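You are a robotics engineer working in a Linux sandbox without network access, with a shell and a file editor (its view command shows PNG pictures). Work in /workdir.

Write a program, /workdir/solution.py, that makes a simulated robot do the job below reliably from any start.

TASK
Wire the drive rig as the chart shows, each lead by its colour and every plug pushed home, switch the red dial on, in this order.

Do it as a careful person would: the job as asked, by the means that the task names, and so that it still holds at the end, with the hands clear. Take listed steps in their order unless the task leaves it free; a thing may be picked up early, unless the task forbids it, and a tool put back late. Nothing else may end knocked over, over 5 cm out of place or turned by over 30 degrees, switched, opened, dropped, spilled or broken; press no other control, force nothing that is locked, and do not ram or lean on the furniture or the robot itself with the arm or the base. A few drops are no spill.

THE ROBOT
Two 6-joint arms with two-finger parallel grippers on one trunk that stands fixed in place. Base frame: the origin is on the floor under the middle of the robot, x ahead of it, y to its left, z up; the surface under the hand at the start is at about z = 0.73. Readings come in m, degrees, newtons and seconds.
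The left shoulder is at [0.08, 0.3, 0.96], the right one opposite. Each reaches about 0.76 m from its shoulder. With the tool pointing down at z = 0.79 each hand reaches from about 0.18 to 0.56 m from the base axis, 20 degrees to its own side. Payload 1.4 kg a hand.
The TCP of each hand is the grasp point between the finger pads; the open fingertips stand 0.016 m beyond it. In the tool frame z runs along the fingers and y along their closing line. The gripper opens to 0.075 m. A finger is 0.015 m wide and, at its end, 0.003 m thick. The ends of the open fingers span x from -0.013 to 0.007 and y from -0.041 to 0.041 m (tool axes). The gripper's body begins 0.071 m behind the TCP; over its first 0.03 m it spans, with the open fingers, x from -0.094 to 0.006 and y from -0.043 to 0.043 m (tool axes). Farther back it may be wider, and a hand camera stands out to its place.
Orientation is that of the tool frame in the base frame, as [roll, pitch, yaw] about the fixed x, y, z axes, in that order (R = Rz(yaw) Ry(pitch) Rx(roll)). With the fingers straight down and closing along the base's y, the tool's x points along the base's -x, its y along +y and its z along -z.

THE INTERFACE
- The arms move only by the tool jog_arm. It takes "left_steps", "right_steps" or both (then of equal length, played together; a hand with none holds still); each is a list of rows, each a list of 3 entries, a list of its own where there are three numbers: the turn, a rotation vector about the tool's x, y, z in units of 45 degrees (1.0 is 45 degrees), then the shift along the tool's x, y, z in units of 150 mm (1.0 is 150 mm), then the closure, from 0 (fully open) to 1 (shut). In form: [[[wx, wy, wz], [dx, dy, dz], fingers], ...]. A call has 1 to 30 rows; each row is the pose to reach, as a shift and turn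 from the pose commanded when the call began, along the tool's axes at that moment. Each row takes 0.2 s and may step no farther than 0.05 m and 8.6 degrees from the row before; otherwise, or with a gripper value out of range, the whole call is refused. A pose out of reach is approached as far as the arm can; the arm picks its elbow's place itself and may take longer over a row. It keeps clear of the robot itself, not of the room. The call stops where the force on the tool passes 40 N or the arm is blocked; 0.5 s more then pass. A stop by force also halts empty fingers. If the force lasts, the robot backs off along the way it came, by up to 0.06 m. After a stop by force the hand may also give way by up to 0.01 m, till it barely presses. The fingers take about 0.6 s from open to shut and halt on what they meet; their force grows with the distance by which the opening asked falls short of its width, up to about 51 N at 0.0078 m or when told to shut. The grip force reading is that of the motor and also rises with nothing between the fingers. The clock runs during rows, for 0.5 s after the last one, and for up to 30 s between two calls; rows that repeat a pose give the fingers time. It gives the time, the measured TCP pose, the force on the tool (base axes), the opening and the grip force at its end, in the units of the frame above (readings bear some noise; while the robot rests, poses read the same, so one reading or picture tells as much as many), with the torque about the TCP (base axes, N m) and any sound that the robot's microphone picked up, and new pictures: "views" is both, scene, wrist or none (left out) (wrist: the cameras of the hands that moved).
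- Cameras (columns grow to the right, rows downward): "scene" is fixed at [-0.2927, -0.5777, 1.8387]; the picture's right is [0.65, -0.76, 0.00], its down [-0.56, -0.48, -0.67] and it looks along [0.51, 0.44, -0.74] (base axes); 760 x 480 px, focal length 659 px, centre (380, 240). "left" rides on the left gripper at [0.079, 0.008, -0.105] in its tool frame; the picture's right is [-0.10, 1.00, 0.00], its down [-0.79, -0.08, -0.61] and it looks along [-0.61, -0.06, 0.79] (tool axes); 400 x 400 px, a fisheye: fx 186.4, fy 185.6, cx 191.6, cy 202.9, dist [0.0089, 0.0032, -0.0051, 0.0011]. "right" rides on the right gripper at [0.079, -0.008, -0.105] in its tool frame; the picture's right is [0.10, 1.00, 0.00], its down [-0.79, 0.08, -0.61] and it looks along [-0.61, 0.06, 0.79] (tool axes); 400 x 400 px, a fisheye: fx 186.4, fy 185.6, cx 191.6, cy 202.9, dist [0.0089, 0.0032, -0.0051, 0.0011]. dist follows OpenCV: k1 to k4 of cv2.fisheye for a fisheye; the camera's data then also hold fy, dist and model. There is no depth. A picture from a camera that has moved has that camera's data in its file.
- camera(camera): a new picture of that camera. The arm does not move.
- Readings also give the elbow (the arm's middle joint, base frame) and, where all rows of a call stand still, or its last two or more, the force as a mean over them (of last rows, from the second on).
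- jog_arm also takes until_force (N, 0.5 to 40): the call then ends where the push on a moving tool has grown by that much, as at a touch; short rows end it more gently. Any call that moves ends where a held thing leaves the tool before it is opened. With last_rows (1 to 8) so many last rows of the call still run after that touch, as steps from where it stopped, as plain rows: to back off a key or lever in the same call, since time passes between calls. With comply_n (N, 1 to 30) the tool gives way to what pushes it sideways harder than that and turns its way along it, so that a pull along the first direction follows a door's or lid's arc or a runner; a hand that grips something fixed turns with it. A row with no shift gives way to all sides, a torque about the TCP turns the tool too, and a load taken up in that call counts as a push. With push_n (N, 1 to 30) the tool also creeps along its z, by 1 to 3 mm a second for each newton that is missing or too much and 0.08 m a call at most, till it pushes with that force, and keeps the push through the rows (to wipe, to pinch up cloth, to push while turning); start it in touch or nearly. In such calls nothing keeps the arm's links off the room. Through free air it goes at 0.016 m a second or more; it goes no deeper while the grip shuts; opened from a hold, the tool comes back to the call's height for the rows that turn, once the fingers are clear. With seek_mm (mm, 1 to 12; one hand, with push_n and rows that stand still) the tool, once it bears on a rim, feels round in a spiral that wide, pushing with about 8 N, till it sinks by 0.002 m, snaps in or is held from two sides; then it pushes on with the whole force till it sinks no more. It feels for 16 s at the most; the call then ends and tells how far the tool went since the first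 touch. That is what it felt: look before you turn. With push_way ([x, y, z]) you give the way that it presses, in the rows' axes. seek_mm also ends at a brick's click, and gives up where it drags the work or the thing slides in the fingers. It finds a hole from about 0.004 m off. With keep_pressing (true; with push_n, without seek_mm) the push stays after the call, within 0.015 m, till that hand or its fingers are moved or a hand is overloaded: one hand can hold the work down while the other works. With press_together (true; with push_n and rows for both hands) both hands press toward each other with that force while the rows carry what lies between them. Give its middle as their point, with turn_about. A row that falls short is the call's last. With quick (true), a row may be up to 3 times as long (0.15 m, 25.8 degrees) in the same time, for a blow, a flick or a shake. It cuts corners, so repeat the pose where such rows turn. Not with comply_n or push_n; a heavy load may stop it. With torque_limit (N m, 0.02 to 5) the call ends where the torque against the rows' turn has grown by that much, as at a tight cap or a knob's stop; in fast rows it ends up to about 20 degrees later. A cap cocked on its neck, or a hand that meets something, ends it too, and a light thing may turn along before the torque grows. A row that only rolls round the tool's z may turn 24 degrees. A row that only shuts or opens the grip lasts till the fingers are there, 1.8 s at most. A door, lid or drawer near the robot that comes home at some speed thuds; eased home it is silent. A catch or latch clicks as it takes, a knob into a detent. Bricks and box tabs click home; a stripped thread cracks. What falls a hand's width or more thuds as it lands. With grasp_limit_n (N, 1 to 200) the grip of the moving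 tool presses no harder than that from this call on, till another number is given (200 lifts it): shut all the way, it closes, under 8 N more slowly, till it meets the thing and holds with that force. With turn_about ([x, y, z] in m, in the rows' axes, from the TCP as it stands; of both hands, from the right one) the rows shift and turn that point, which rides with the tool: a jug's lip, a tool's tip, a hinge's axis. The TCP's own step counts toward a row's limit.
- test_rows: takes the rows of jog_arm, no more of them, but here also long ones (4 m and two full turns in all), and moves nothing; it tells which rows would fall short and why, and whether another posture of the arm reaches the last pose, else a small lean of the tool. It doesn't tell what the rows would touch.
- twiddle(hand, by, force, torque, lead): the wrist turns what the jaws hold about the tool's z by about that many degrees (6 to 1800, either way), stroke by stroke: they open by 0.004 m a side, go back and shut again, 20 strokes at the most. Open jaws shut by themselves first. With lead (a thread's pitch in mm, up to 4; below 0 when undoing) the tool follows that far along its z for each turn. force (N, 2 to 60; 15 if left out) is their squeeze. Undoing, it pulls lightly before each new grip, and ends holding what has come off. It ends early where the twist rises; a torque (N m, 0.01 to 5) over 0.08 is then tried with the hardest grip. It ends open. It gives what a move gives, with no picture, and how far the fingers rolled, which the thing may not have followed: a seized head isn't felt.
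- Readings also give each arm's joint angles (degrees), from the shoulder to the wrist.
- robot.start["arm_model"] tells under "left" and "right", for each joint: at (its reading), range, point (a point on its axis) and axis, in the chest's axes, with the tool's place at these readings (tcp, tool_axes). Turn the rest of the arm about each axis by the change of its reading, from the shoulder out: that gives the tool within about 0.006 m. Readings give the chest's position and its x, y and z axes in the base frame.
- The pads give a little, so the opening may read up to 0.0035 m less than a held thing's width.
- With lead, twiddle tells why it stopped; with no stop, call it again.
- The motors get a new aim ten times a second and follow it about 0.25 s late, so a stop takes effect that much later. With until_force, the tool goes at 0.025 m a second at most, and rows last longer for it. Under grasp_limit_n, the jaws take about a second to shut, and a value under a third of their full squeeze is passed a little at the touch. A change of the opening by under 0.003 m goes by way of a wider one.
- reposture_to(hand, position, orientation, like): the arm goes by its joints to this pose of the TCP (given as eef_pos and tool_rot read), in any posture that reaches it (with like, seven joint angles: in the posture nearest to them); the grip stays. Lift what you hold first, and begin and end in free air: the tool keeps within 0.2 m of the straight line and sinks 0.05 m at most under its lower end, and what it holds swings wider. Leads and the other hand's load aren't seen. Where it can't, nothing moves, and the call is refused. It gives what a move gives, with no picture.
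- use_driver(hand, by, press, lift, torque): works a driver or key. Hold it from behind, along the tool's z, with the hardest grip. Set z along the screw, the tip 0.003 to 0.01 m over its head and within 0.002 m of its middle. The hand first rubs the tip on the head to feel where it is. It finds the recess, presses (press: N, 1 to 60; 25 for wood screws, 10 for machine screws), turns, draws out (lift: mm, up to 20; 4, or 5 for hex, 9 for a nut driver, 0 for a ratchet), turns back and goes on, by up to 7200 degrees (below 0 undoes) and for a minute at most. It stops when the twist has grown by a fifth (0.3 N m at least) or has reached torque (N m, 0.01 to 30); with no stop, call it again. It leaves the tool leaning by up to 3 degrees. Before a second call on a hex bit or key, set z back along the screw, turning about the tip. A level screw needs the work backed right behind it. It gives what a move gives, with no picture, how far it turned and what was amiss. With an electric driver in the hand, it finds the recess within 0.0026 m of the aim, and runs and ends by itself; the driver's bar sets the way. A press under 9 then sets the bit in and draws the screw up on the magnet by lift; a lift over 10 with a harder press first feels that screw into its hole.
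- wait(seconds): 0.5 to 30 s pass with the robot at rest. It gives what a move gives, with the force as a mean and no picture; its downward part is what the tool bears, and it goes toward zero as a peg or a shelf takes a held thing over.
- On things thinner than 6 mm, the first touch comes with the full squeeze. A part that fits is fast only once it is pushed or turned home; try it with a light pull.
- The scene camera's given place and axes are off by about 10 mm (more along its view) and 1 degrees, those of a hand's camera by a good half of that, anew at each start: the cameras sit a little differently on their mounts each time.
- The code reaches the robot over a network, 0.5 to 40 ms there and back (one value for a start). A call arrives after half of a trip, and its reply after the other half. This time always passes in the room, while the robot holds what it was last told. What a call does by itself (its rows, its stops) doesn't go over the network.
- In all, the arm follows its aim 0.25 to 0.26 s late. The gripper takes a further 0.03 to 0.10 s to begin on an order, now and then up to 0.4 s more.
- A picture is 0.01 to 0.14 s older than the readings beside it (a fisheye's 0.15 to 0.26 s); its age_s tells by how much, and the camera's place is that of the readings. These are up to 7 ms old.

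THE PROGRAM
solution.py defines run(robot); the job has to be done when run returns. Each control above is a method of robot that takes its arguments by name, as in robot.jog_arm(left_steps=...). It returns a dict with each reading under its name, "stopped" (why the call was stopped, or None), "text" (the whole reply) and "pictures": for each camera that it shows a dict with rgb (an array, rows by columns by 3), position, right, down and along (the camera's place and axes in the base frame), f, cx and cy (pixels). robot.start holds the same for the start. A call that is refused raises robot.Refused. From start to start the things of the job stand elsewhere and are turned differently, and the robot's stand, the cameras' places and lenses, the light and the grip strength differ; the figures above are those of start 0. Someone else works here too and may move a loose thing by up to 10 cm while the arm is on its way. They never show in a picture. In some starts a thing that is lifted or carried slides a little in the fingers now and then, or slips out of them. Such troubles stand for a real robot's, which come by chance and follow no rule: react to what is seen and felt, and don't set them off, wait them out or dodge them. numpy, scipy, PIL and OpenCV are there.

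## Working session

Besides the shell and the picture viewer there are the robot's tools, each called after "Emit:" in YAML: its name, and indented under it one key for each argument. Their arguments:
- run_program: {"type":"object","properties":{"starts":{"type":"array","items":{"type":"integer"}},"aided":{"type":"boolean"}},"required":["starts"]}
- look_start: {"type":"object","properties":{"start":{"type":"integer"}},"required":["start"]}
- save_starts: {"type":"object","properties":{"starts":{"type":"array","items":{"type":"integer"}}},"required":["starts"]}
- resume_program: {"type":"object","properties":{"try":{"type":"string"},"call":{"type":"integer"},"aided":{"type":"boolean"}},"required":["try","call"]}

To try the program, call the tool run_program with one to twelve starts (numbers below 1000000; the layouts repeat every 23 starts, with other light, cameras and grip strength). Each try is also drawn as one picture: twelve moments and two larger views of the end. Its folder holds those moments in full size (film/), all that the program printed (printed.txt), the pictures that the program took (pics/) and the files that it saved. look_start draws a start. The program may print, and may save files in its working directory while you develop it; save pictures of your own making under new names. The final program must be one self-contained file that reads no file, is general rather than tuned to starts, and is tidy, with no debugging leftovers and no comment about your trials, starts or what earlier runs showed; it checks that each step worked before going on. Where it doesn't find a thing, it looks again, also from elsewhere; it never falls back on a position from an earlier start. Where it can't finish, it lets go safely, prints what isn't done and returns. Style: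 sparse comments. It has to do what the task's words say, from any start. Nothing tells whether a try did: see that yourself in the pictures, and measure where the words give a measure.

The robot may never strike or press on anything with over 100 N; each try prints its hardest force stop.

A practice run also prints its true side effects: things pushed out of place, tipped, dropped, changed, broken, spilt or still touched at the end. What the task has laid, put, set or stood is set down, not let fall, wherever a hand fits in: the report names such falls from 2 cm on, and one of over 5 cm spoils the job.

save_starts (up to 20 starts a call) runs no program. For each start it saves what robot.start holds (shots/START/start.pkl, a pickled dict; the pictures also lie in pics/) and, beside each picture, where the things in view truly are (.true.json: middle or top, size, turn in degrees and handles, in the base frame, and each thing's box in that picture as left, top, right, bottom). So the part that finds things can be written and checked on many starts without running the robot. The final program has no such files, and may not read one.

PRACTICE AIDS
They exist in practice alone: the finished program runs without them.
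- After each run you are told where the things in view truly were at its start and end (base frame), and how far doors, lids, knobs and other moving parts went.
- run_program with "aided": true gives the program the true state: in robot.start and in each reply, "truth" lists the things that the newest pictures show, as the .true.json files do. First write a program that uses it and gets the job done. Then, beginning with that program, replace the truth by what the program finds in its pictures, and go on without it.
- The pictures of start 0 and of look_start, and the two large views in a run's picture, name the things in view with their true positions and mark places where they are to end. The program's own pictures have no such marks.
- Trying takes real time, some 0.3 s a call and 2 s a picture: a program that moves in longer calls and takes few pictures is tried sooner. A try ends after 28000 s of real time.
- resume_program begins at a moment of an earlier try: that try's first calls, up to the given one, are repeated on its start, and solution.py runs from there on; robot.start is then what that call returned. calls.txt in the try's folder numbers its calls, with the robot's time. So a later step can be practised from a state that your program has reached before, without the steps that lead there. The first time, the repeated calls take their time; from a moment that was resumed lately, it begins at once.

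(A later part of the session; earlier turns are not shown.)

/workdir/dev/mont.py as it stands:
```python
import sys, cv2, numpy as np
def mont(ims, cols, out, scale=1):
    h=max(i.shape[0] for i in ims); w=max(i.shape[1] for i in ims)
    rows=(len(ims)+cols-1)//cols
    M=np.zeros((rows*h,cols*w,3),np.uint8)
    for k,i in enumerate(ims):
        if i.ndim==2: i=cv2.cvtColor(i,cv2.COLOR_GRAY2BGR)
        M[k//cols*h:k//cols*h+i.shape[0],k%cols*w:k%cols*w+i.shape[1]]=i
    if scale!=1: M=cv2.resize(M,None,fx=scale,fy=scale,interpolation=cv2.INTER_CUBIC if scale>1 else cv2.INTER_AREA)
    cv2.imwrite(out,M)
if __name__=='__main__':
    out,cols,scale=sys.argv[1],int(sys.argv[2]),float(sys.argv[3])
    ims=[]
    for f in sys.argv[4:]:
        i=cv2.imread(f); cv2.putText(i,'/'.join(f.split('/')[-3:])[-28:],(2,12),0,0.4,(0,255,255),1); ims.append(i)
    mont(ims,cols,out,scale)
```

View /workdir/v/c.png

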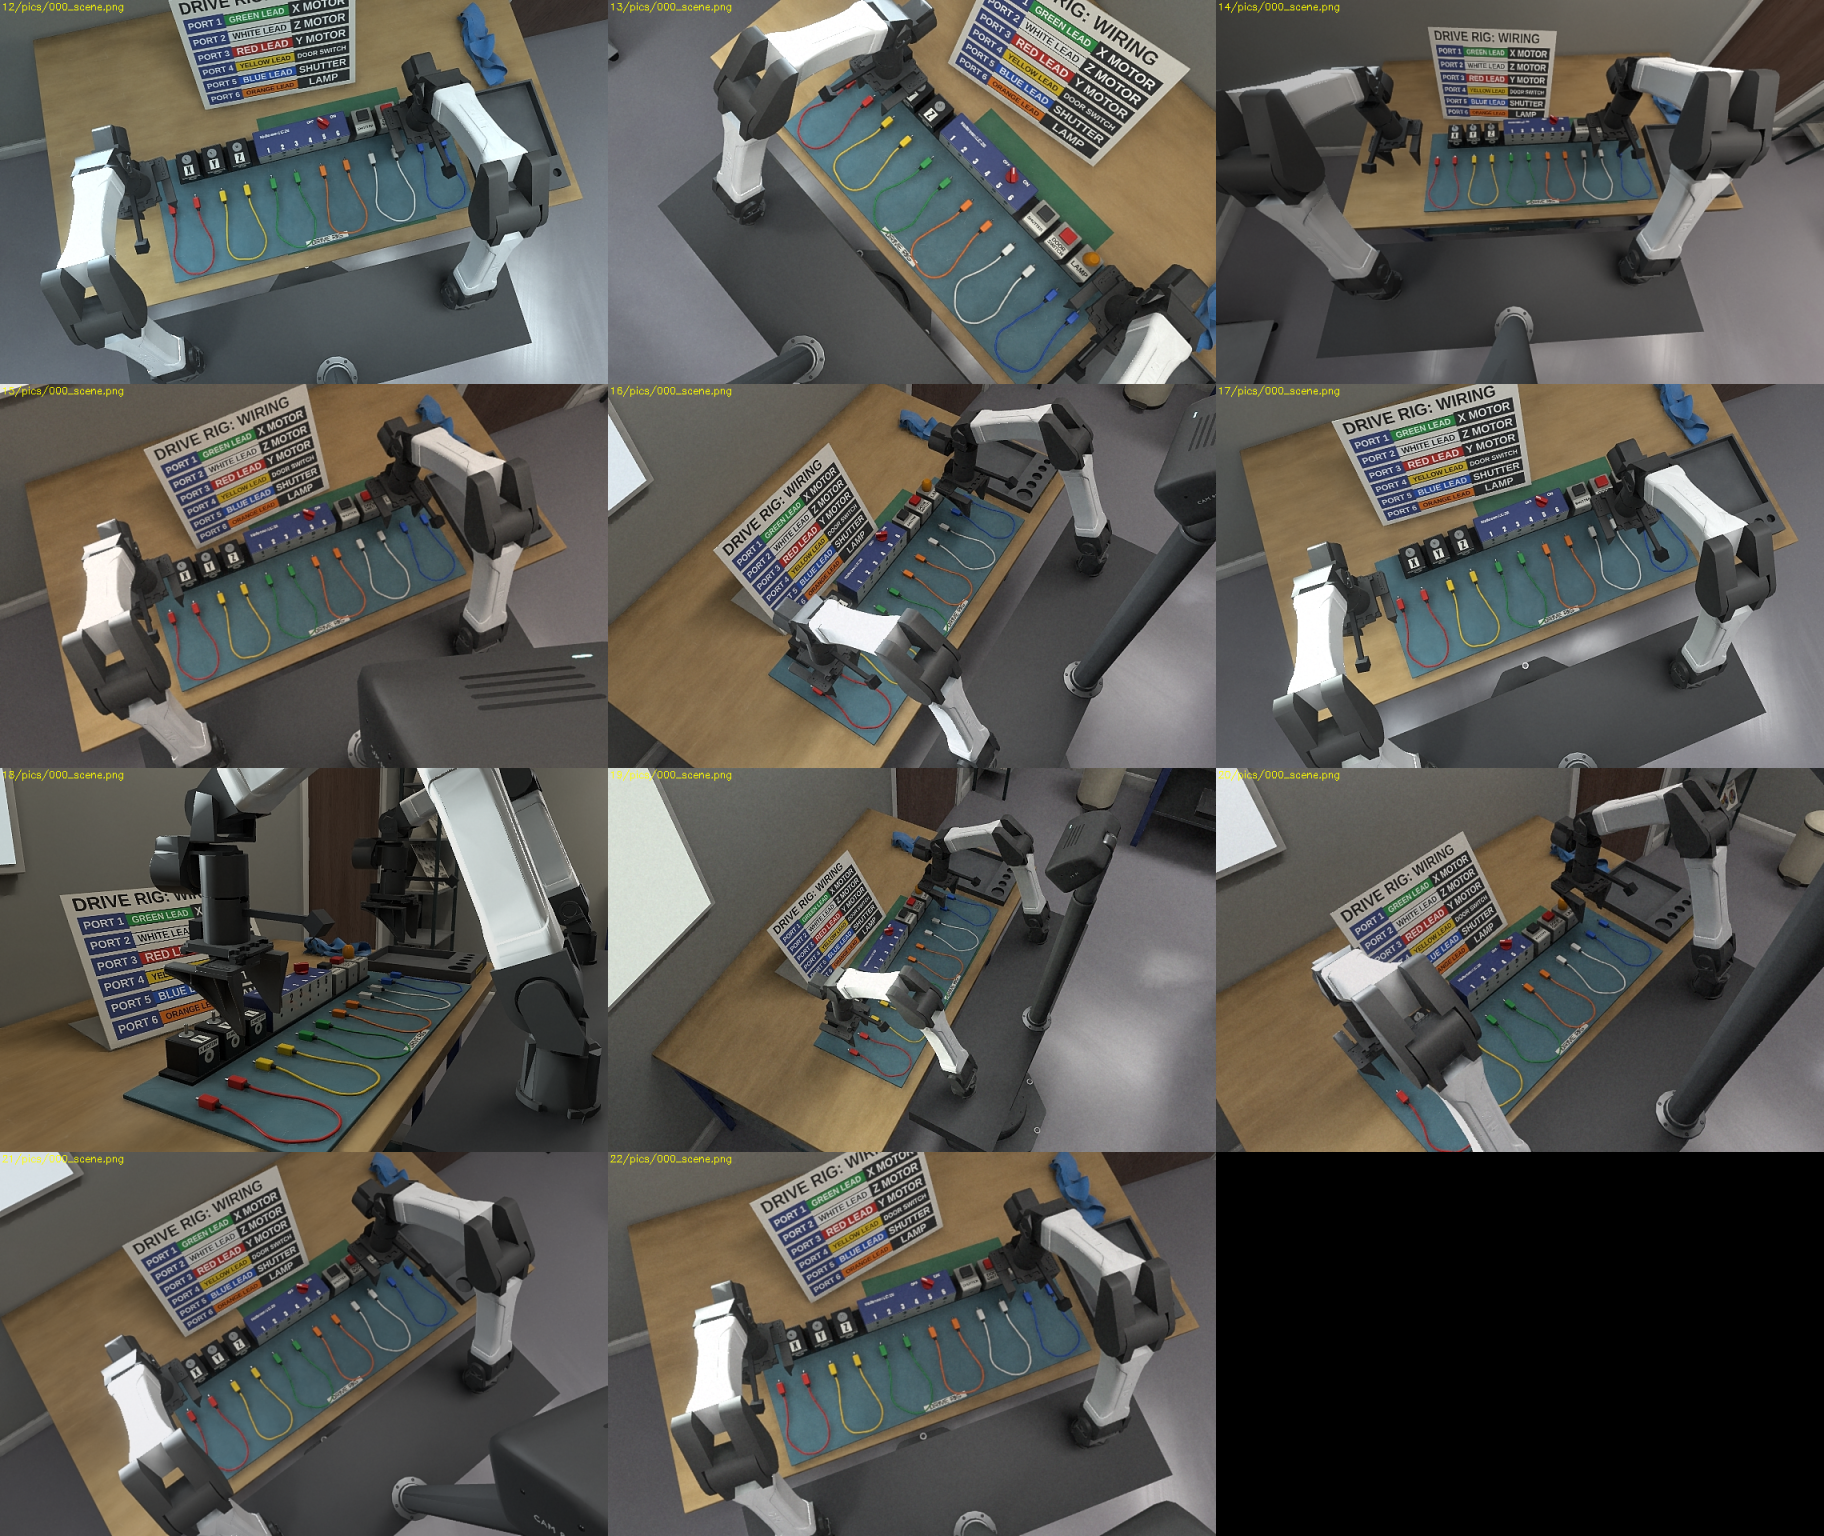

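Emit:
look_start:
  start: 2

```text
t: 0.0
left_eef_pos: [0.3977, 0.2979, 0.8836]
left_tool_rot: [-179.7, -0.1, 179.6]
left_force: [-0.7, -0.3, -0.5]
left_moment: [0.0, 0.0, 0.03]
left_gripper_width: 0.075
left_finger_force: 0.0
left_joint angles: [0.2, 27.1, 0.0, 93.1, 59.9, 89.7, -0.2]
left_elbow: [0.1999, 0.299, 1.195]
right_eef_pos: [0.3978, -0.3023, 0.8823]
right_tool_rot: [-179.7, -0.1, -180.0]
right_force: [-1.0, 0.3, 0.0]
right_moment: [0.03, 0.0, 0.02]
right_gripper_width: 0.075
right_finger_force: 0.1
right_joint angles: [-0.2, 27.2, 0.0, 93.2, 59.7, 90.3, -0.2]
right_elbow: [0.2011, -0.301, 1.1951]
chest position: [-0.0, 0.0001, 0.96]
chest axes: [[1.0, 0.0, 0.0], [0.0, 1.0, 0.0], [0.0, 0.0, 1.0]]
pictures: runs/003_start2/pics/000_scene.png, runs/003_start2/pics/000_right.png, runs/003_start2/pics/000_left.png
```

```bash
cd /workdir; python3 - <<'E'
import cv2,sys
sys.path.insert(0,'dev')
from mont import mont
a=cv2.imread('shots/2/pics/000_scene.png')[190:350,170:600]
b=cv2.imread('shots/18/pics/000_scene.png')[220:440,170:600]
c=cv2.imread('shots/6/pics/000_scene.png')[210:430,200:630]
import numpy as np
cv2.imwrite('v/a.png',cv2.resize(np.vstack([a,b,c]),None,fx=3,fy=3,interpolation=cv2.INTER_CUBIC))
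E
```

```text
(no output)
```

View /workdir/v/a.png

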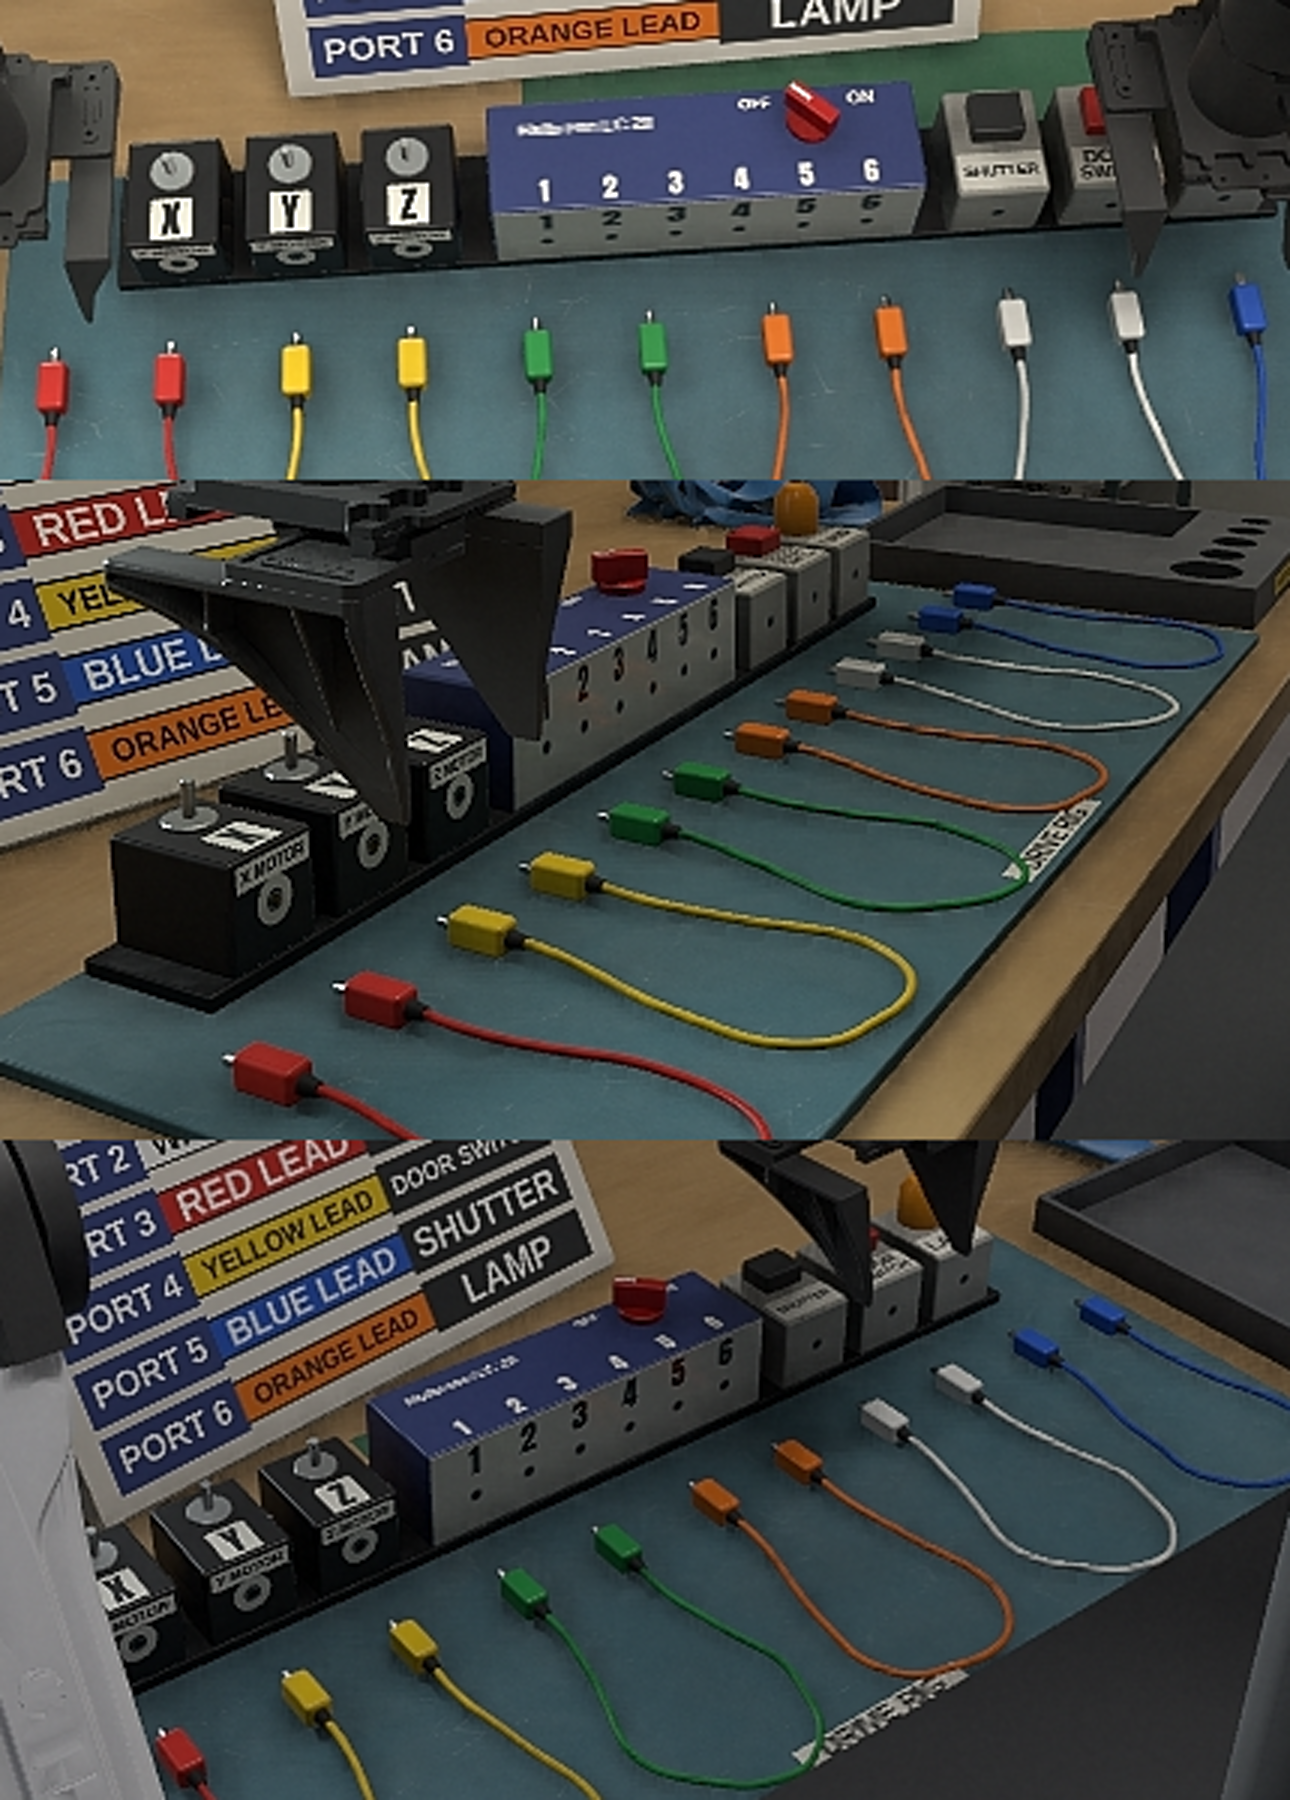

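View /workdir/runs/003_start2/pics/000_scene.png

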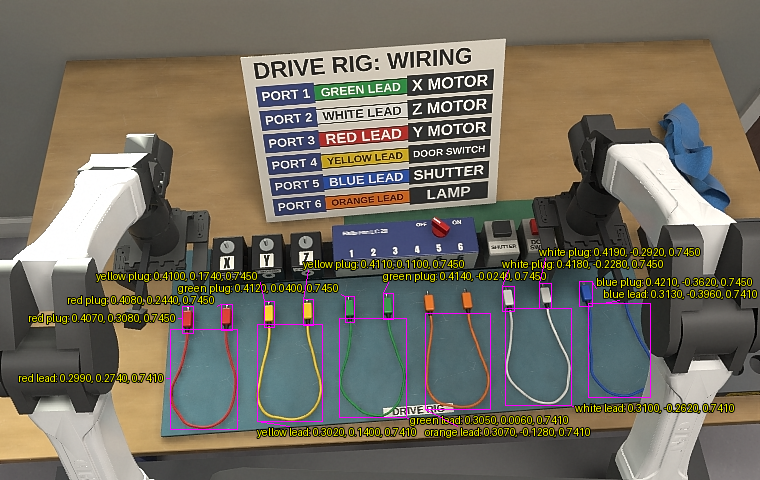

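```bash
cd /workdir; python3 dev/mont.py v/c.png 2 2 shots/{2,18}/pics/000_{left,right}.png; cat shots/2/pics/000_right.true.json
```

```text
{"time_s": 0.0, "things": [{"name": "green lead", "centre": [0.305, 0.006, 0.741], "corners": [[0.241, -0.02, 0.74], [0.393, -0.024, 0.745], [0.392, 0.04, 0.745], [0.265, 0.05, 0.74]], "top_z": 0.745, "box": [321, 62, 400, 178]}, {"name": "green plug", "centre": [0.412, 0.04, 0.745], "size": [0.015, 0.015, 0.046], "yaw": 91.0, "tilt": 90, "foot_top_z": [0.738, 0.753], "box": [354, 169, 367, 192]}, {"name": "green plug", "centre": [0.414, -0.024, 0.745], "size": [0.015, 0.015, 0.046], "yaw": 91.0, "tilt": 90, "foot_top_z": [0.738, 0.753], "box": [334, 164, 350, 188]}, {"name": "red lead", "centre": [0.299, 0.274, 0.741], "corners": [[0.241, 0.303, 0.74], [0.241, 0.241, 0.74], [0.387, 0.244, 0.745], [0.386, 0.308, 0.745]], "top_z": 0.745, "box": [401, 176, 404, 185]}, {"name": "red plug", "centre": [0.407, 0.308, 0.745], "size": [0.015, 0.015, 0.046], "yaw": 91.0, "tilt": 90, "foot_top_z": [0.738, 0.753], "box": [402, 190, 405, 201]}, {"name": "red plug", "centre": [0.408, 0.244, 0.745], "size": [0.015, 0.015, 0.046], "yaw": 91.0, "tilt": 90, "foot_top_z": [0.738, 0.753], "box": [393, 183, 403, 199]}, {"name": "white lead", "centre": [0.31, -0.262, 0.741], "corners": [[0.246, -0.288, 0.74], [0.399, -0.292, 0.745], [0.397, -0.228, 0.745], [0.271, -0.218, 0.74]], "top_z": 0.745, "box": [190, 25, 287, 149]}, {"name": "white plug", "centre": [0.418, -0.228, 0.745], "size": [0.015, 0.015, 0.046], "yaw": 91.0, "tilt": 90, "foot_top_z": [0.738, 0.753], "box": [234, 144, 250, 174]}, {"name": "white plug", "centre": [0.419, -0.292, 0.745], "size": [0.015, 0.015, 0.046], "yaw": 91.0, "tilt": 90, "foot_top_z": [0.738, 0.753], "box": [192, 139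, 205, 170]}, {"name": "blue lead", "centre": [0.313, -0.396, 0.741], "corners": [[0.257, -0.362, 0.74], [0.262, -0.436, 0.74], [0.401, -0.426, 0.745], [0.4, -0.362, 0.745]], "top_z": 0.745, "box": [69, 20, 171, 146]}, {"name": "blue plug", "centre": [0.421, -0.362, 0.745], "size": [0.015, 0.015, 0.046], "yaw": 91.0, "tilt": 90, "foot_top_z": [0.738, 0.753], "box": [141, 136, 155, 167]}, {"name": "blue plug", "centre": [0.422, -0.426, 0.745], "size": [0.015, 0.015, 0.046], "yaw": 91.0, "tilt": 90, "foot_top_z": [0.738, 0.753], "box": [98, 136, 115, 167]}, {"name": "yellow lead", "centre": [0.302, 0.14, 0.741], "corners": [[0.248, 0.179, 0.74], [0.247, 0.103, 0.74], [0.39, 0.11, 0.745], [0.389, 0.174, 0.745]], "top_z": 0.745, "box": [368, 109, 404, 183]}, {"name": "yellow plug", "centre": [0.41, 0.174, 0.745], "size": [0.015, 0.015, 0.046], "yaw": 91.0, "tilt": 90, "foot_top_z": [0.738, 0.753], "box": [383, 179, 394, 197]}, {"name": "yellow plug", "centre": [0.411, 0.11, 0.745], "size": [0.015, 0.015, 0.046], "yaw": 91.0, "tilt": 90, "foot_top_z": [0.738, 0.753], "box": [371, 174, 383, 194]}, {"name": "orange lead", "centre": [0.307, -0.128, 0.741], "corners": [[0.254, -0.089, 0.74], [0.253, -0.165, 0.74], [0.396, -0.158, 0.745], [0.394, -0.094, 0.745]], "top_z": 0.745, "box": [266, 42, 365, 167]}]}
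```

View /workdir/v/c.png

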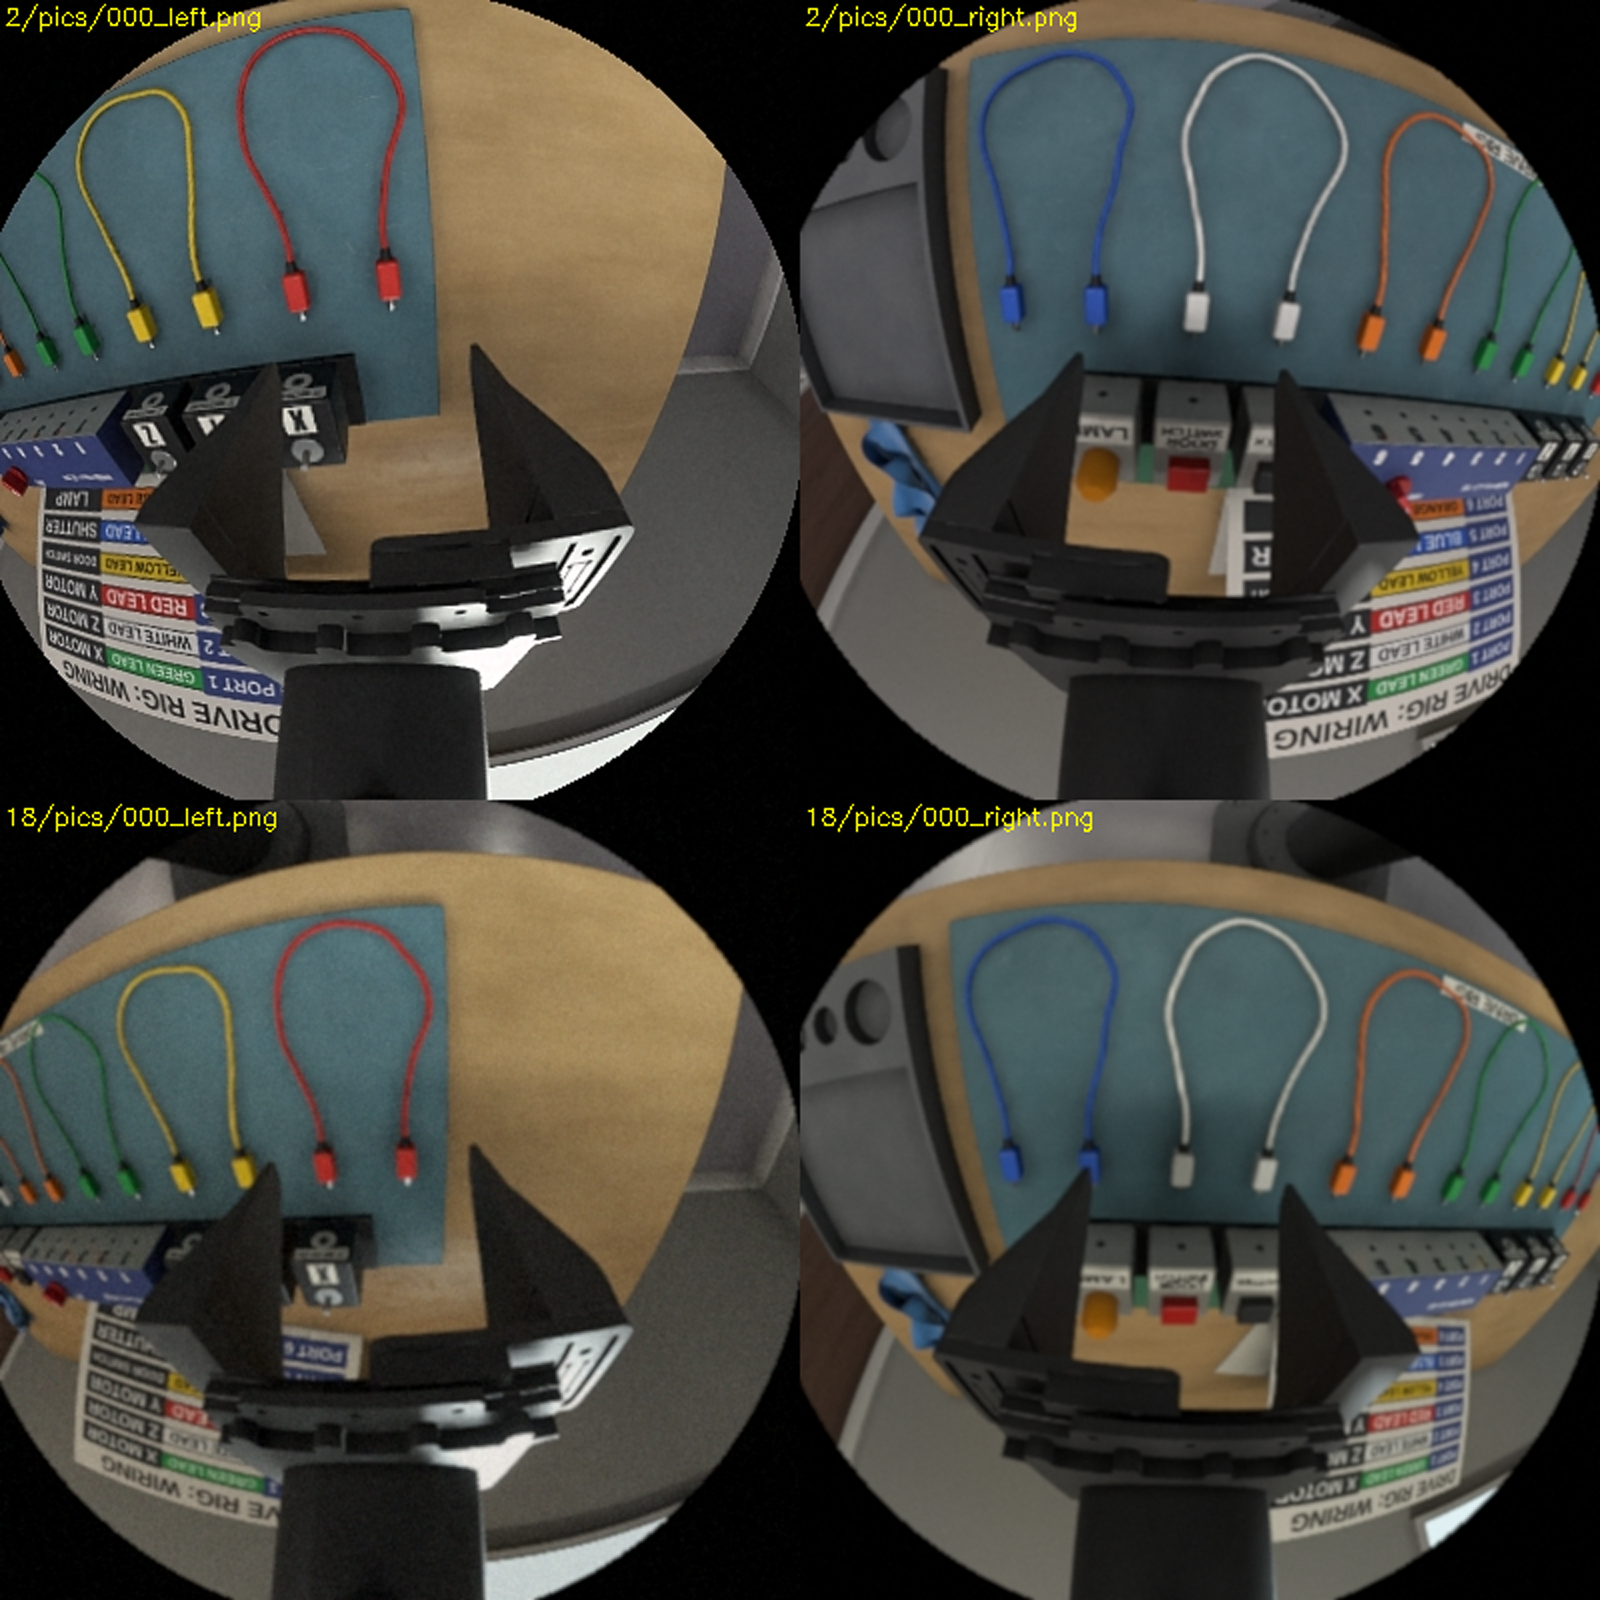

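```bash
cd /workdir; cat > dev/kin.py <<'E'
import numpy as np, pickle
from scipy.spatial.transform import Rotation as Rot
class Kin:
    def __init__(s, m, chest=(0,0,0.96)):
        idx=[i for i,a in enumerate(m['axis']) if np.linalg.norm(a)>0.5]
        s.idx=idx
        s.q0=np.radians(np.array(m['at'])[idx]); s.lim=np.radians(np.array(m['range'])[idx])
        s.p=np.array(m['point'])[idx]+chest; s.a=np.array(m['axis'])[idx]; s.a/=np.linalg.norm(s.a,axis=1)[:,None]
        s.tcp=np.array(m['tcp'])+chest; s.R=Rot.from_matrix(np.array(m['tool_axes']).T).as_matrix()
    def fk(s,q):
        R=np.eye(3); t=np.zeros(3); P=[];A=[]
        for i in range(6):
            P.append(R@s.p[i]+t); A.append(R@s.a[i])
            Ri=Rot.from_rotvec(s.a[i]*(q[i]-s.q0[i])).as_matrix()
            t=t+R@(s.p[i]-Ri@s.p[i]); R=R@Ri
        p=R@s.tcp+t; P=np.array(P);A=np.array(A)
        J=np.vstack([np.cross(A,p-P).T,A.T])
        return p,R@s.R,J,P
    def ik(s,p,R,q=None):
        q=s.q0.copy() if q is None else q.copy()
        for k in range(60):
            pp,RR,J,_=s.fk(q)
            e=np.r_[p-pp,0.2*Rot.from_matrix(R@RR.T).as_rotvec()]
            if np.linalg.norm(e)<1e-4: break
            J=J.copy();J[3:]*=0.2
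            dq=np.linalg.solve(J.T@J+1e-4*np.eye(6),J.T@e)
            dq*=min(1,0.4/np.abs(dq).max())
            q=np.clip(q+dq,s.lim[:,0],s.lim[:,1])
        return q,np.linalg.norm(e)
def toolR(lean,yaw=0,roll=0):
    return Rot.from_euler('z',yaw,degrees=True).as_matrix()@Rot.from_euler('x',roll,degrees=True).as_matrix()@Rot.from_euler('y',-lean,degrees=True).as_matrix()@np.diag([-1.,1,-1])
E
cat > dev/cam.py <<'E'
import numpy as np
def rays(pic,uv):
    uv=np.atleast_2d(np.array(uv,float))
    x=(uv[:,0]-pic['cx'])/pic['f']; y=(uv[:,1]-pic['cy'])/pic.get('fy',pic['f'])
    if pic.get('model')=='fisheye':
        k=pic['dist']; rd=np.hypot(x,y)+1e-12; th=rd.copy()
        for _ in range(8): th=rd/(1+k[0]*th**2+k[1]*th**4+k[2]*th**6+k[3]*th**8)
        d=np.c_[x/rd*np.sin(th),y/rd*np.sin(th),np.cos(th)]
    else:
        d=np.c_[x,y,np.ones_like(x)]; d/=np.linalg.norm(d,axis=1)[:,None]
    return d
def camR(pic): return np.array([pic['right'],pic['down'],pic['along']]).T
def proj_c(pic,P):
    P=np.asarray(P,float)
    if pic.get('model')=='fisheye':
        k=pic['dist']; r=np.hypot(P[...,0],P[...,1])+1e-12; th=np.arctan2(r,P[...,2])
        s=th*(1+k[0]*th**2+k[1]*th**4+k[2]*th**6+k[3]*th**8)/r
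    else: s=1/P[...,2]
    return np.stack([pic['cx']+pic['f']*P[...,0]*s,pic['cy']+pic.get('fy',pic['f'])*P[...,1]*s],-1)
def proj(pic,P): return proj_c(pic,(np.asarray(P)-np.array(pic['position']))@camR(pic))
def on_z(pic,uv,z):
    d=rays(pic,uv)@camR(pic).T; o=np.array(pic['position'])
    return o+d*((z-o[2])/d[:,2])[:,None]
E
python3 - <<'E'
import sys; sys.path.insert(0,'dev')
from kin import *; from cam import *
np.set_printoptions(precision=4,suppress=True,linewidth=200)
d=pickle.load(open('shots/2/start.pkl','rb'))
pic=d['pictures']['scene']
def u(x,y): return (170+x/3,190+y/3)
print(on_z(pic,[u(52,385),u(170,378),u(538,353),u(653,346),u(1247,308)],0.75))
print('base',on_z(pic,[u(120,290),u(1275,215)],0.738))
print('holes',on_z(pic,[u(178,263),u(296,256),u(411,249),u(547,241),u(868,221),u(998,212)],0.768))
K=Kin(d['arm_model']['right'])
for lean in (0,15,25,30,35,45):
    print('lean',lean)
    for z in (0.75,0.775):
      out=[]
      for y in (-0.55,-0.45,-0.3,-0.15,-0.1,-0.05,0,0.05,0.1,0.15,0.2):
        best=0;q=None
        for x in np.arange(0.25,0.75,0.01):
            q,e=K.ik(np.array([x,y,z]),toolR(lean),q)
            if e<3e-4: best=x
        out.append(best)
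      print(z,np.array(out))
E
```

```text
[[ 0.4269  0.3104  0.75  ]
 [ 0.4268  0.2451  0.75  ]
 [ 0.4284  0.0399  0.75  ]
 [ 0.4284 -0.0248  0.75  ]
 [ 0.4297 -0.3626  0.75  ]]
base [[ 0.488   0.2789  0.738 ]
 [ 0.4923 -0.396   0.738 ]]
holes [[ 0.4888  0.2397  0.768 ]
 [ 0.4888  0.1733  0.768 ]
 [ 0.4889  0.1084  0.768 ]
 [ 0.4889  0.0314  0.768 ]
 [ 0.4896 -0.1518  0.768 ]
 [ 0.4904 -0.2266  0.768 ]]
lean 0
0.75 [0.48 0.53 0.55 0.53 0.51 0.48 0.45 0.42 0.37 0.3  0.  ]
0.775 [0.48 0.52 0.54 0.52 0.51 0.48 0.45 0.41 0.36 0.3  0.  ]
lean 15
0.75 [0.55 0.59 0.61 0.59 0.57 0.55 0.52 0.48 0.43 0.37 0.27]
0.775 [0.55 0.59 0.61 0.59 0.57 0.55 0.52 0.48 0.43 0.36 0.26]
lean 25
0.75 [0.59 0.63 0.65 0.63 0.61 0.59 0.56 0.52 0.48 0.41 0.31]
0.775 [0.59 0.63 0.65 0.63 0.61 0.59 0.56 0.52 0.47 0.41 0.31]
lean 30
0.75 [0.61 0.65 0.67 0.65 0.64 0.61 0.58 0.55 0.5  0.43 0.34]
0.775 [0.61 0.65 0.67 0.65 0.63 0.61 0.58 0.54 0.5  0.43 0.33]
lean 35
0.75 [0.63 0.67 0.69 0.67 0.66 0.63 0.6  0.57 0.52 0.46 0.36]
0.775 [0.63 0.67 0.69 0.67 0.65 0.63 0.6  0.57 0.52 0.45 0.36]
lean 45
0.75 [0.67 0.71 0.73 0.71 0.69 0.67 0.64 0.61 0.56 0.5  0.41]
0.775 [0.67 0.71 0.73 0.71 0.69 0.67 0.64 0.61 0.56 0.5  0.41]
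```

```bash
cd /workdir; cat > dev/base0.py <<'E'
import numpy as np, pickle, time
from scipy.spatial.transform import Rotation as Rot
np.set_printoptions(precision=4,suppress=True,linewidth=200)
def toolR(lean,yaw=0,roll=0):
    return Rot.from_euler('z',yaw,degrees=True).as_matrix()@Rot.from_euler('x',roll,degrees=True).as_matrix()@Rot.from_euler('y',-lean,degrees=True).as_matrix()@np.diag([-1.,1,-1])
LOG=[]
class Arm:
    def __init__(s,robot,n):
        s.robot=robot; s.n=n; s.read(robot.start); s.cp=s.p.copy(); s.cR=s.R.copy(); s.g=0.
    def read(s,r):
        s.r=r; s.p=np.array(r[s.n+'_eef_pos']); s.R=Rot.from_euler('xyz',r[s.n+'_tool_rot'],degrees=True).as_matrix()
    def go(s,p=None,R=None,g=None,step=0.03,hold=0,tag='',**kw):
        p=s.cp if p is None else np.array(p,float); R=s.cR if R is None else R; g=s.g if g is None else g
        d=s.cR.T@(p-s.cp); w=Rot.from_matrix(s.cR.T@R).as_rotvec(degrees=True)
        n=int(min(30-hold,max(1,np.ceil(np.linalg.norm(d)/step),np.ceil(np.linalg.norm(w)/6))))
        rows=[[(w*k/n/45).tolist(),(d*k/n/0.15).tolist(),g] for k in list(range(1,n+1))+[n]*hold]
        t0=time.time()
        r=s.robot.jog_arm(**{s.n+'_steps':rows},**kw); s.read(r); s.cp=p; s.cR=R; s.g=g
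        LOG.append(dict(hand=s.n,tag=tag,cp=p,cR=R,r=r))
        print(len(LOG)-1,tag,s.n,'t',r['t'],'real %.1f'%(time.time()-t0),'cmd',p,'err mm',np.round((s.p-p)*1000,1),'deg',np.round(Rot.from_matrix(s.R@R.T).as_rotvec(degrees=True),1),'F',r[s.n+'_force'],'w',r[s.n+'_gripper_width'],r[s.n+'_finger_force'],r['stopped'])
        return r
E
cat dev/base0.py - > solution.py <<'E'
def run(robot):
    L=Arm(robot,'left'); R=Arm(robot,'right')
    r=L.go(views='wrist'); print(r['text']); print([k for k in r])
    for A,ys in ((L,(0.24,0.14,0.04)),(R,(-0.36,-0.26,-0.16,-0.06))):
        for y in ys:
            A.go([0.39,y,0.85],toolR(15),views='wrist',hold=2)
            A.go([0.42,y,0.80],toolR(30),views='wrist',hold=2)
            A.go([0.435,y,0.785],toolR(35),views='wrist',hold=2)
        A.go([0.39,ys[0],0.88],toolR(20),g=0.5,views='wrist',hold=2)
        A.go(g=0.8,views='wrist',hold=2)
        A.go(g=1,views='both',hold=2)
    pickle.dump(LOG,open('log.pkl','wb'))
E
```

```text
(no output)
```

Emit:
run_program:
  starts: [2]
  aided: true

```text
start 2: the program ran to its end; ended at 43 s after 28 calls; force stops 0; side effects: none; picture: runs/004_start2/film.png
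truly, at the start (base frame, m): green lead middle [0.305, 0.006, 0.741]; green plug middle [0.412, 0.04, 0.745], turned 91.0 degrees; green plug middle [0.414, -0.024, 0.745], turned 91.0 degrees; red lead middle [0.299, 0.274, 0.741]; red plug middle [0.407, 0.308, 0.745], turned 91.0 degrees; red plug middle [0.408, 0.244, 0.745], turned 91.0 degrees; white lead middle [0.31, -0.262, 0.741]; white plug middle [0.418, -0.228, 0.745], turned 91.0 degrees; white plug middle [0.419, -0.292, 0.745], turned 91.0 degrees; blue lead middle [0.313, -0.396, 0.741]; blue plug middle [0.421, -0.362, 0.745], turned 91.0 degrees; blue plug middle [0.422, -0.426, 0.745], turned 91.0 degrees; yellow lead middle [0.302, 0.14, 0.741]; yellow plug middle [0.41, 0.174, 0.745], turned 91.0 degrees; yellow plug middle [0.411, 0.11, 0.745], turned 91.0 degrees; orange lead middle [0.307, -0.128, 0.741]
truly, at the end (base frame, m): green lead middle [0.305, 0.006, 0.741]; green plug middle [0.412, 0.04, 0.745], turned 91.0 degrees; green plug middle [0.414, -0.024, 0.745], turned 91.0 degrees; red lead middle [0.299, 0.274, 0.741]; red plug middle [0.407, 0.308, 0.745], turned 91.0 degrees; red plug middle [0.408, 0.244, 0.745], turned 91.0 degrees; white lead middle [0.31, -0.262, 0.741]; white plug middle [0.418, -0.228, 0.745], turned 91.0 degrees; white plug middle [0.419, -0.292, 0.745], turned 91.0 degrees; blue lead middle [0.313, -0.396, 0.741]; blue plug middle [0.421, -0.362, 0.745], turned 91.0 degrees; blue plug middle [0.422, -0.426, 0.745], turned 91.0 degrees; yellow lead middle [0.302, 0.14, 0.741]; yellow plug middle [0.41, 0.174, 0.745], turned 91.0 degrees; yellow plug middle [0.411, 0.11, 0.745], turned 91.0 degrees; orange lead middle [0.307, -0.128, 0.741]
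, -0.6] w 0.075 0.1 None
9  left t 14.2 real 1.5 cmd [0.435 0.04  0.785] err mm [-0.6 -1.7  2. ] deg [-0.4 -0.1  0.2] F [0.7, -0.5, -0.4] w 0.075 0.0 None
10  left t 16.8 real 2.4 cmd [0.39 0.24 0.88] err mm [-2.3 -1.5 -3.7] deg [0.2 0.4 0.1] F [-0.1, -0.3, -1.1] w 0.038 0.1 None
11  left t 18.1 real 1.4 cmd [0.39 0.24 0.88] err mm [-2.4 -1.9 -3.7] deg [0.3 0.4 0.1] F [-0.1, -0.1, 0.0] w 0.015 0.0 None
12  left t 19.4 real 1.8 cmd [0.39 0.24 0.88] err mm [-2.2 -1.9 -3.2] deg [-0.   0.3  0.2] F [0.9, -1.1, -0.6] w 0.0 42.8 None
13  right t 21.0 real 1.8 cmd [ 0.39 -0.36  0.85] err mm [-1.4  0.6 -1.7] deg [-0.3  0.4 -0.4] F [2.3, -0.6, -0.8] w 0.075 0.1 None
14  right t 22.5 real 1.9 cmd [ 0.42 -0.36  0.8 ] err mm [0.8 0.8 2. ] deg [-0.3 -0.1  0.2] F [-0.3, 0.9, 0.4] w 0.075 0.1 None
15  right t 23.7 real 1.5 cmd [ 0.435 -0.36   0.785] err mm [1.7 0.3 1.3] deg [-0.2  0.1  0.2] F [-0.1, 0.1, 0.9] w 0.075 0.1 None
16  right t 25.6 real 2.1 cmd [ 0.39 -0.26  0.85] err mm [-2.1 -1.5 -2.1] deg [0.1 0.3 0. ] F [0.6, -1.2, -0.6] w 0.075 0.1 None
17  right t 27.1 real 1.5 cmd [ 0.42 -0.26  0.8 ] err mm [ 1.8 -1.   1.9] deg [ 0.3  0.1 -0.2] F [-1.2, 1.2, 0.5] w 0.075 0.0 None
18  right t 28.3 real 1.3 cmd [ 0.435 -0.26   0.785] err mm [ 1.1 -0.8  1.7] deg [0.3 0.2 0. ] F [0.9, 0.3, 0.9] w 0.075 0.0 None
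19  right t 30.2 real 1.8 cmd [ 0.39 -0.16  0.85] err mm [ 0.9 -1.4  1.8] deg [-0.1 -0.4  0.1] F [-1.7, -2.5, 0.4] w 0.075 0.2 None
20  right t 31.8 real 1.7 cmd [ 0.42 -0.16  0.8 ] err mm [1.1 0.1 2.5] deg [ 0.3  0.1 -0.3] F [-0.8, 0.4, 1.6] w 0.075 0.0 None
21  right t 32.9 real 1.5 cmd [ 0.435 -0.16   0.785] err mm [-1.1  0.2  1.1] deg [ 0.6  0.1 -0.3] F [0.6, -0.3, 1.3] w 0.075 0.0 None
22  right t 34.8 real 2.1 cmd [ 0.39 -0.06  0.85] err mm [-1.1 -1.2  1.4] deg [ 0.1 -0.2  0.1] F [-1.7, -1.0, -0.3] w 0.075 0.1 None
23  right t 36.4 real 2.1 cmd [ 0.42 -0.06  0.8 ] err mm [0.5 1.5 3.7] deg [ 0.6  0.1 -0.3] F [-0.4, -1.2, 0.8] w 0.075 0.1 None
24  right t 37.5 real 1.7 cmd [ 0.435 -0.06   0.785] err mm [-0.3  1.3  3. ] deg [ 0.2  0.1 -0.4] F [-0.4, 0.7, 0.5] w 0.075 0.1 None
25  right t 40.6 real 3.0 cmd [ 0.39 -0.36  0.88] err mm [-1.4 -1.5 -2.3] deg [-0.1  0.2 -0.2] F [-0.3, 0.1, -1.8] w 0.037 0.1 None
26  right t 42.0 real 1.4 cmd [ 0.39 -0.36  0.88] err mm [-1.7 -0.7 -0.9] deg [-0.2  0.4 -0.3] F [-1.0, -0.4, -1.2] w 0.015 0.1 None
27  right t 43.3 real 1.8 cmd [ 0.39 -0.36  0.88] err mm [-1.2 -1.  -0.7] deg [-0.2  0.2 -0.3] F [1.7, -0.2, -0.2] w 0.0 43.0 None
```

```bash
cd /workdir; ls runs/004_start2 runs/004_start2/pics | head -40; head -c 2500 runs/004_start2/printed.txt; head -5 runs/004_start2/calls.txt; python3 dev/mont.py v/a.png 3 1.5 runs/004_start2/pics/{002,003,004,008,009,010,011,012,013}_left.png
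```

```text
runs/004_start2:
calls.txt
film
film.png
log.pkl
pics
printed.txt
solution.py

runs/004_start2/pics:
000_left.json
000_left.png
000_right.json
000_right.png
000_scene.json
000_scene.png
001_left.json
001_left.png
002_left.json
002_left.png
003_left.json
003_left.png
004_left.json
004_left.png
005_left.json
005_left.png
007_left.json
007_left.png
008_left.json
008_left.png
009_left.json
009_left.png
010_left.json
010_left.png
012_left.json
012_left.png
013_left.json
013_left.png
014_left.json
014_left.png
0  left t 0.8 real 1.3 cmd [0.3977 0.2979 0.8836] err mm [ 0.  -0.2  0. ] deg [0. 0. 0.] F [0.4, -0.3, 0.0] w 0.075 0.0 None
t: 0.8
left_eef_pos: [0.3977, 0.2977, 0.8836]
left_tool_rot: [-179.7, -0.1, 179.6]
left_force: [0.4, -0.3, 0.0]
left_mean force: [0.42, -0.24, 0.27]
left_moment: [0.01, 0.0, 0.03]
left_gripper_width: 0.075
left_finger_force: 0.0
left_joint angles: [0.3, 27.1, 0.0, 93.1, 59.9, 89.7, -0.2]
left_elbow: [0.1999, 0.299, 1.195]
right_eef_pos: [0.3979, -0.3026, 0.8823]
right_tool_rot: [-179.7, -0.1, -180.0]
right_force: [0.2, -0.4, -0.6]
right_mean force: [0.16, 0.18, 0.26]
right_moment: [0.01, -0.01, 0.0]
right_gripper_width: 0.075
right_finger_force: 0.0
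right_joint angles: [-0.3, 27.2, 0.0, 93.2, 59.7, 90.3, -0.2]
right_elbow: [0.2011, -0.301, 1.1951]
left joints allow a turn about the tool's z of: [120.0, -120.0]
chest position: [-0.0, 0.0001, 0.96]
chest axes: [[1.0, 0.0, 0.0], [0.0, 1.0, 0.0], [0.0, 0.0, 1.0]]
['stopped', 'text', 't', 'left_eef_pos', 'left_tool_rot', 'left_force', 'left_mean force', 'left_moment', 'left_gripper_width', 'left_finger_force', 'left_joint angles', 'left_elbow', 'right_eef_pos', 'right_tool_rot', 'right_force', 'right_mean force', 'right_moment', 'right_gripper_width', 'right_finger_force', 'right_joint angles', 'right_elbow', "left joints allow a turn about the tool's z of", 'chest position', 'chest axes', 'truth', 'pictures']
1  left t 2.3 real 2.1 cmd [0.39 0.24 0.85] err mm [ 0.8 -0.4 -0.4] deg [-0.3  0.4 -0.4] F [2.8, 0.5, 0.8] w 0.075 0.1 None
2  left t 3.8 real 2.1 cmd [0.42 0.24 0.8 ] err mm [1.5 0.2 2.6] deg [-0.4 -0.   0.1] F [0.1, 0.6, 0.6] w 0.075 0.0 None
3  left t 5.0 real 1.5 cmd [0.435 0.24  0.785] err mm [1.1 0.7 0.7] deg [-0.4 -0.1 -0.2] F [0.4, -0.6, 0.2] w 0.075 0.0 None
4  left t 6.9 real 1.7 cmd [0.39 0.14 0.85] err mm [-0.3  1.6 -0.7] deg [ 0.1 -0.2 -0.1] F [-0.8, 0.8, -0.6] w 0.075 0.0 None
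5  left t 8.4 real 1.5 cmd [0.42 0.14 0.8 ] err mm [ 0.  -1.5  2.6] deg [-0.5 -0.   0.3] F [0.5, 0.2, 0.6] w 0.075 0.1 None
6  left t 9.6 real 1.3 cmd [0.435 0.14  0.785] err mm [-1.2 -0.9  1.1] deg [-0.3  0.1 -0. ] F [-1.5, 0.7, 0.9] w 0.075 0.1 None
7  left t 11.5 real 1.8 cmd [0.39 0.04 0.85] err mm [-0.1  0.3  1.9] deg [ 0.1 -0.3 -0.2] F [-1.4, 0.5, 0.6] w 0.075 0.1 None
8  left t 13.1 real 1.5 cmd [0.42 0.04 0.8 ] err mm [ 0.6 -1.9  2.9] deg [-0.7  0.1  0.3] F [-0.1, -0.1, -0.6] w 0.075 0.1 None
9  left t 14.2 real 1.5 cmd [0.435 0.04  0.785] err mm [-0.6 -1.7  2. ] deg [-0.4 -0.1  0.2] F [01 0.8 s jog_arm
2 2.3 s jog_arm
3 3.8 s jog_arm
4 5.0 s jog_arm
5 6.9 s jog_arm[ WARN:0@0.054] global loadsave.cpp:275 findDecoder imread_('runs/004_start2/pics/011_left.png'): can't open/read file: check file path/integrity
Traceback (most recent call last):
  File "/workdir/dev/mont.py", line 16, in <module>
    mont(ims,cols,out,scale)
    ~~~~^^^^^^^^^^^^^^^^^^^^
  File "/workdir/dev/mont.py", line 3, in mont
    h=max(i.shape[0] for i in ims); w=max(i.shape[1] for i in ims)
  File "/workdir/dev/mont.py", line 3, in <genexpr>
    h=max(i.shape[0] for i in ims); w=max(i.shape[1] for i in ims)
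          ^^^^^^^
AttributeError: 'NoneType' object has no attribute 'shape'
```

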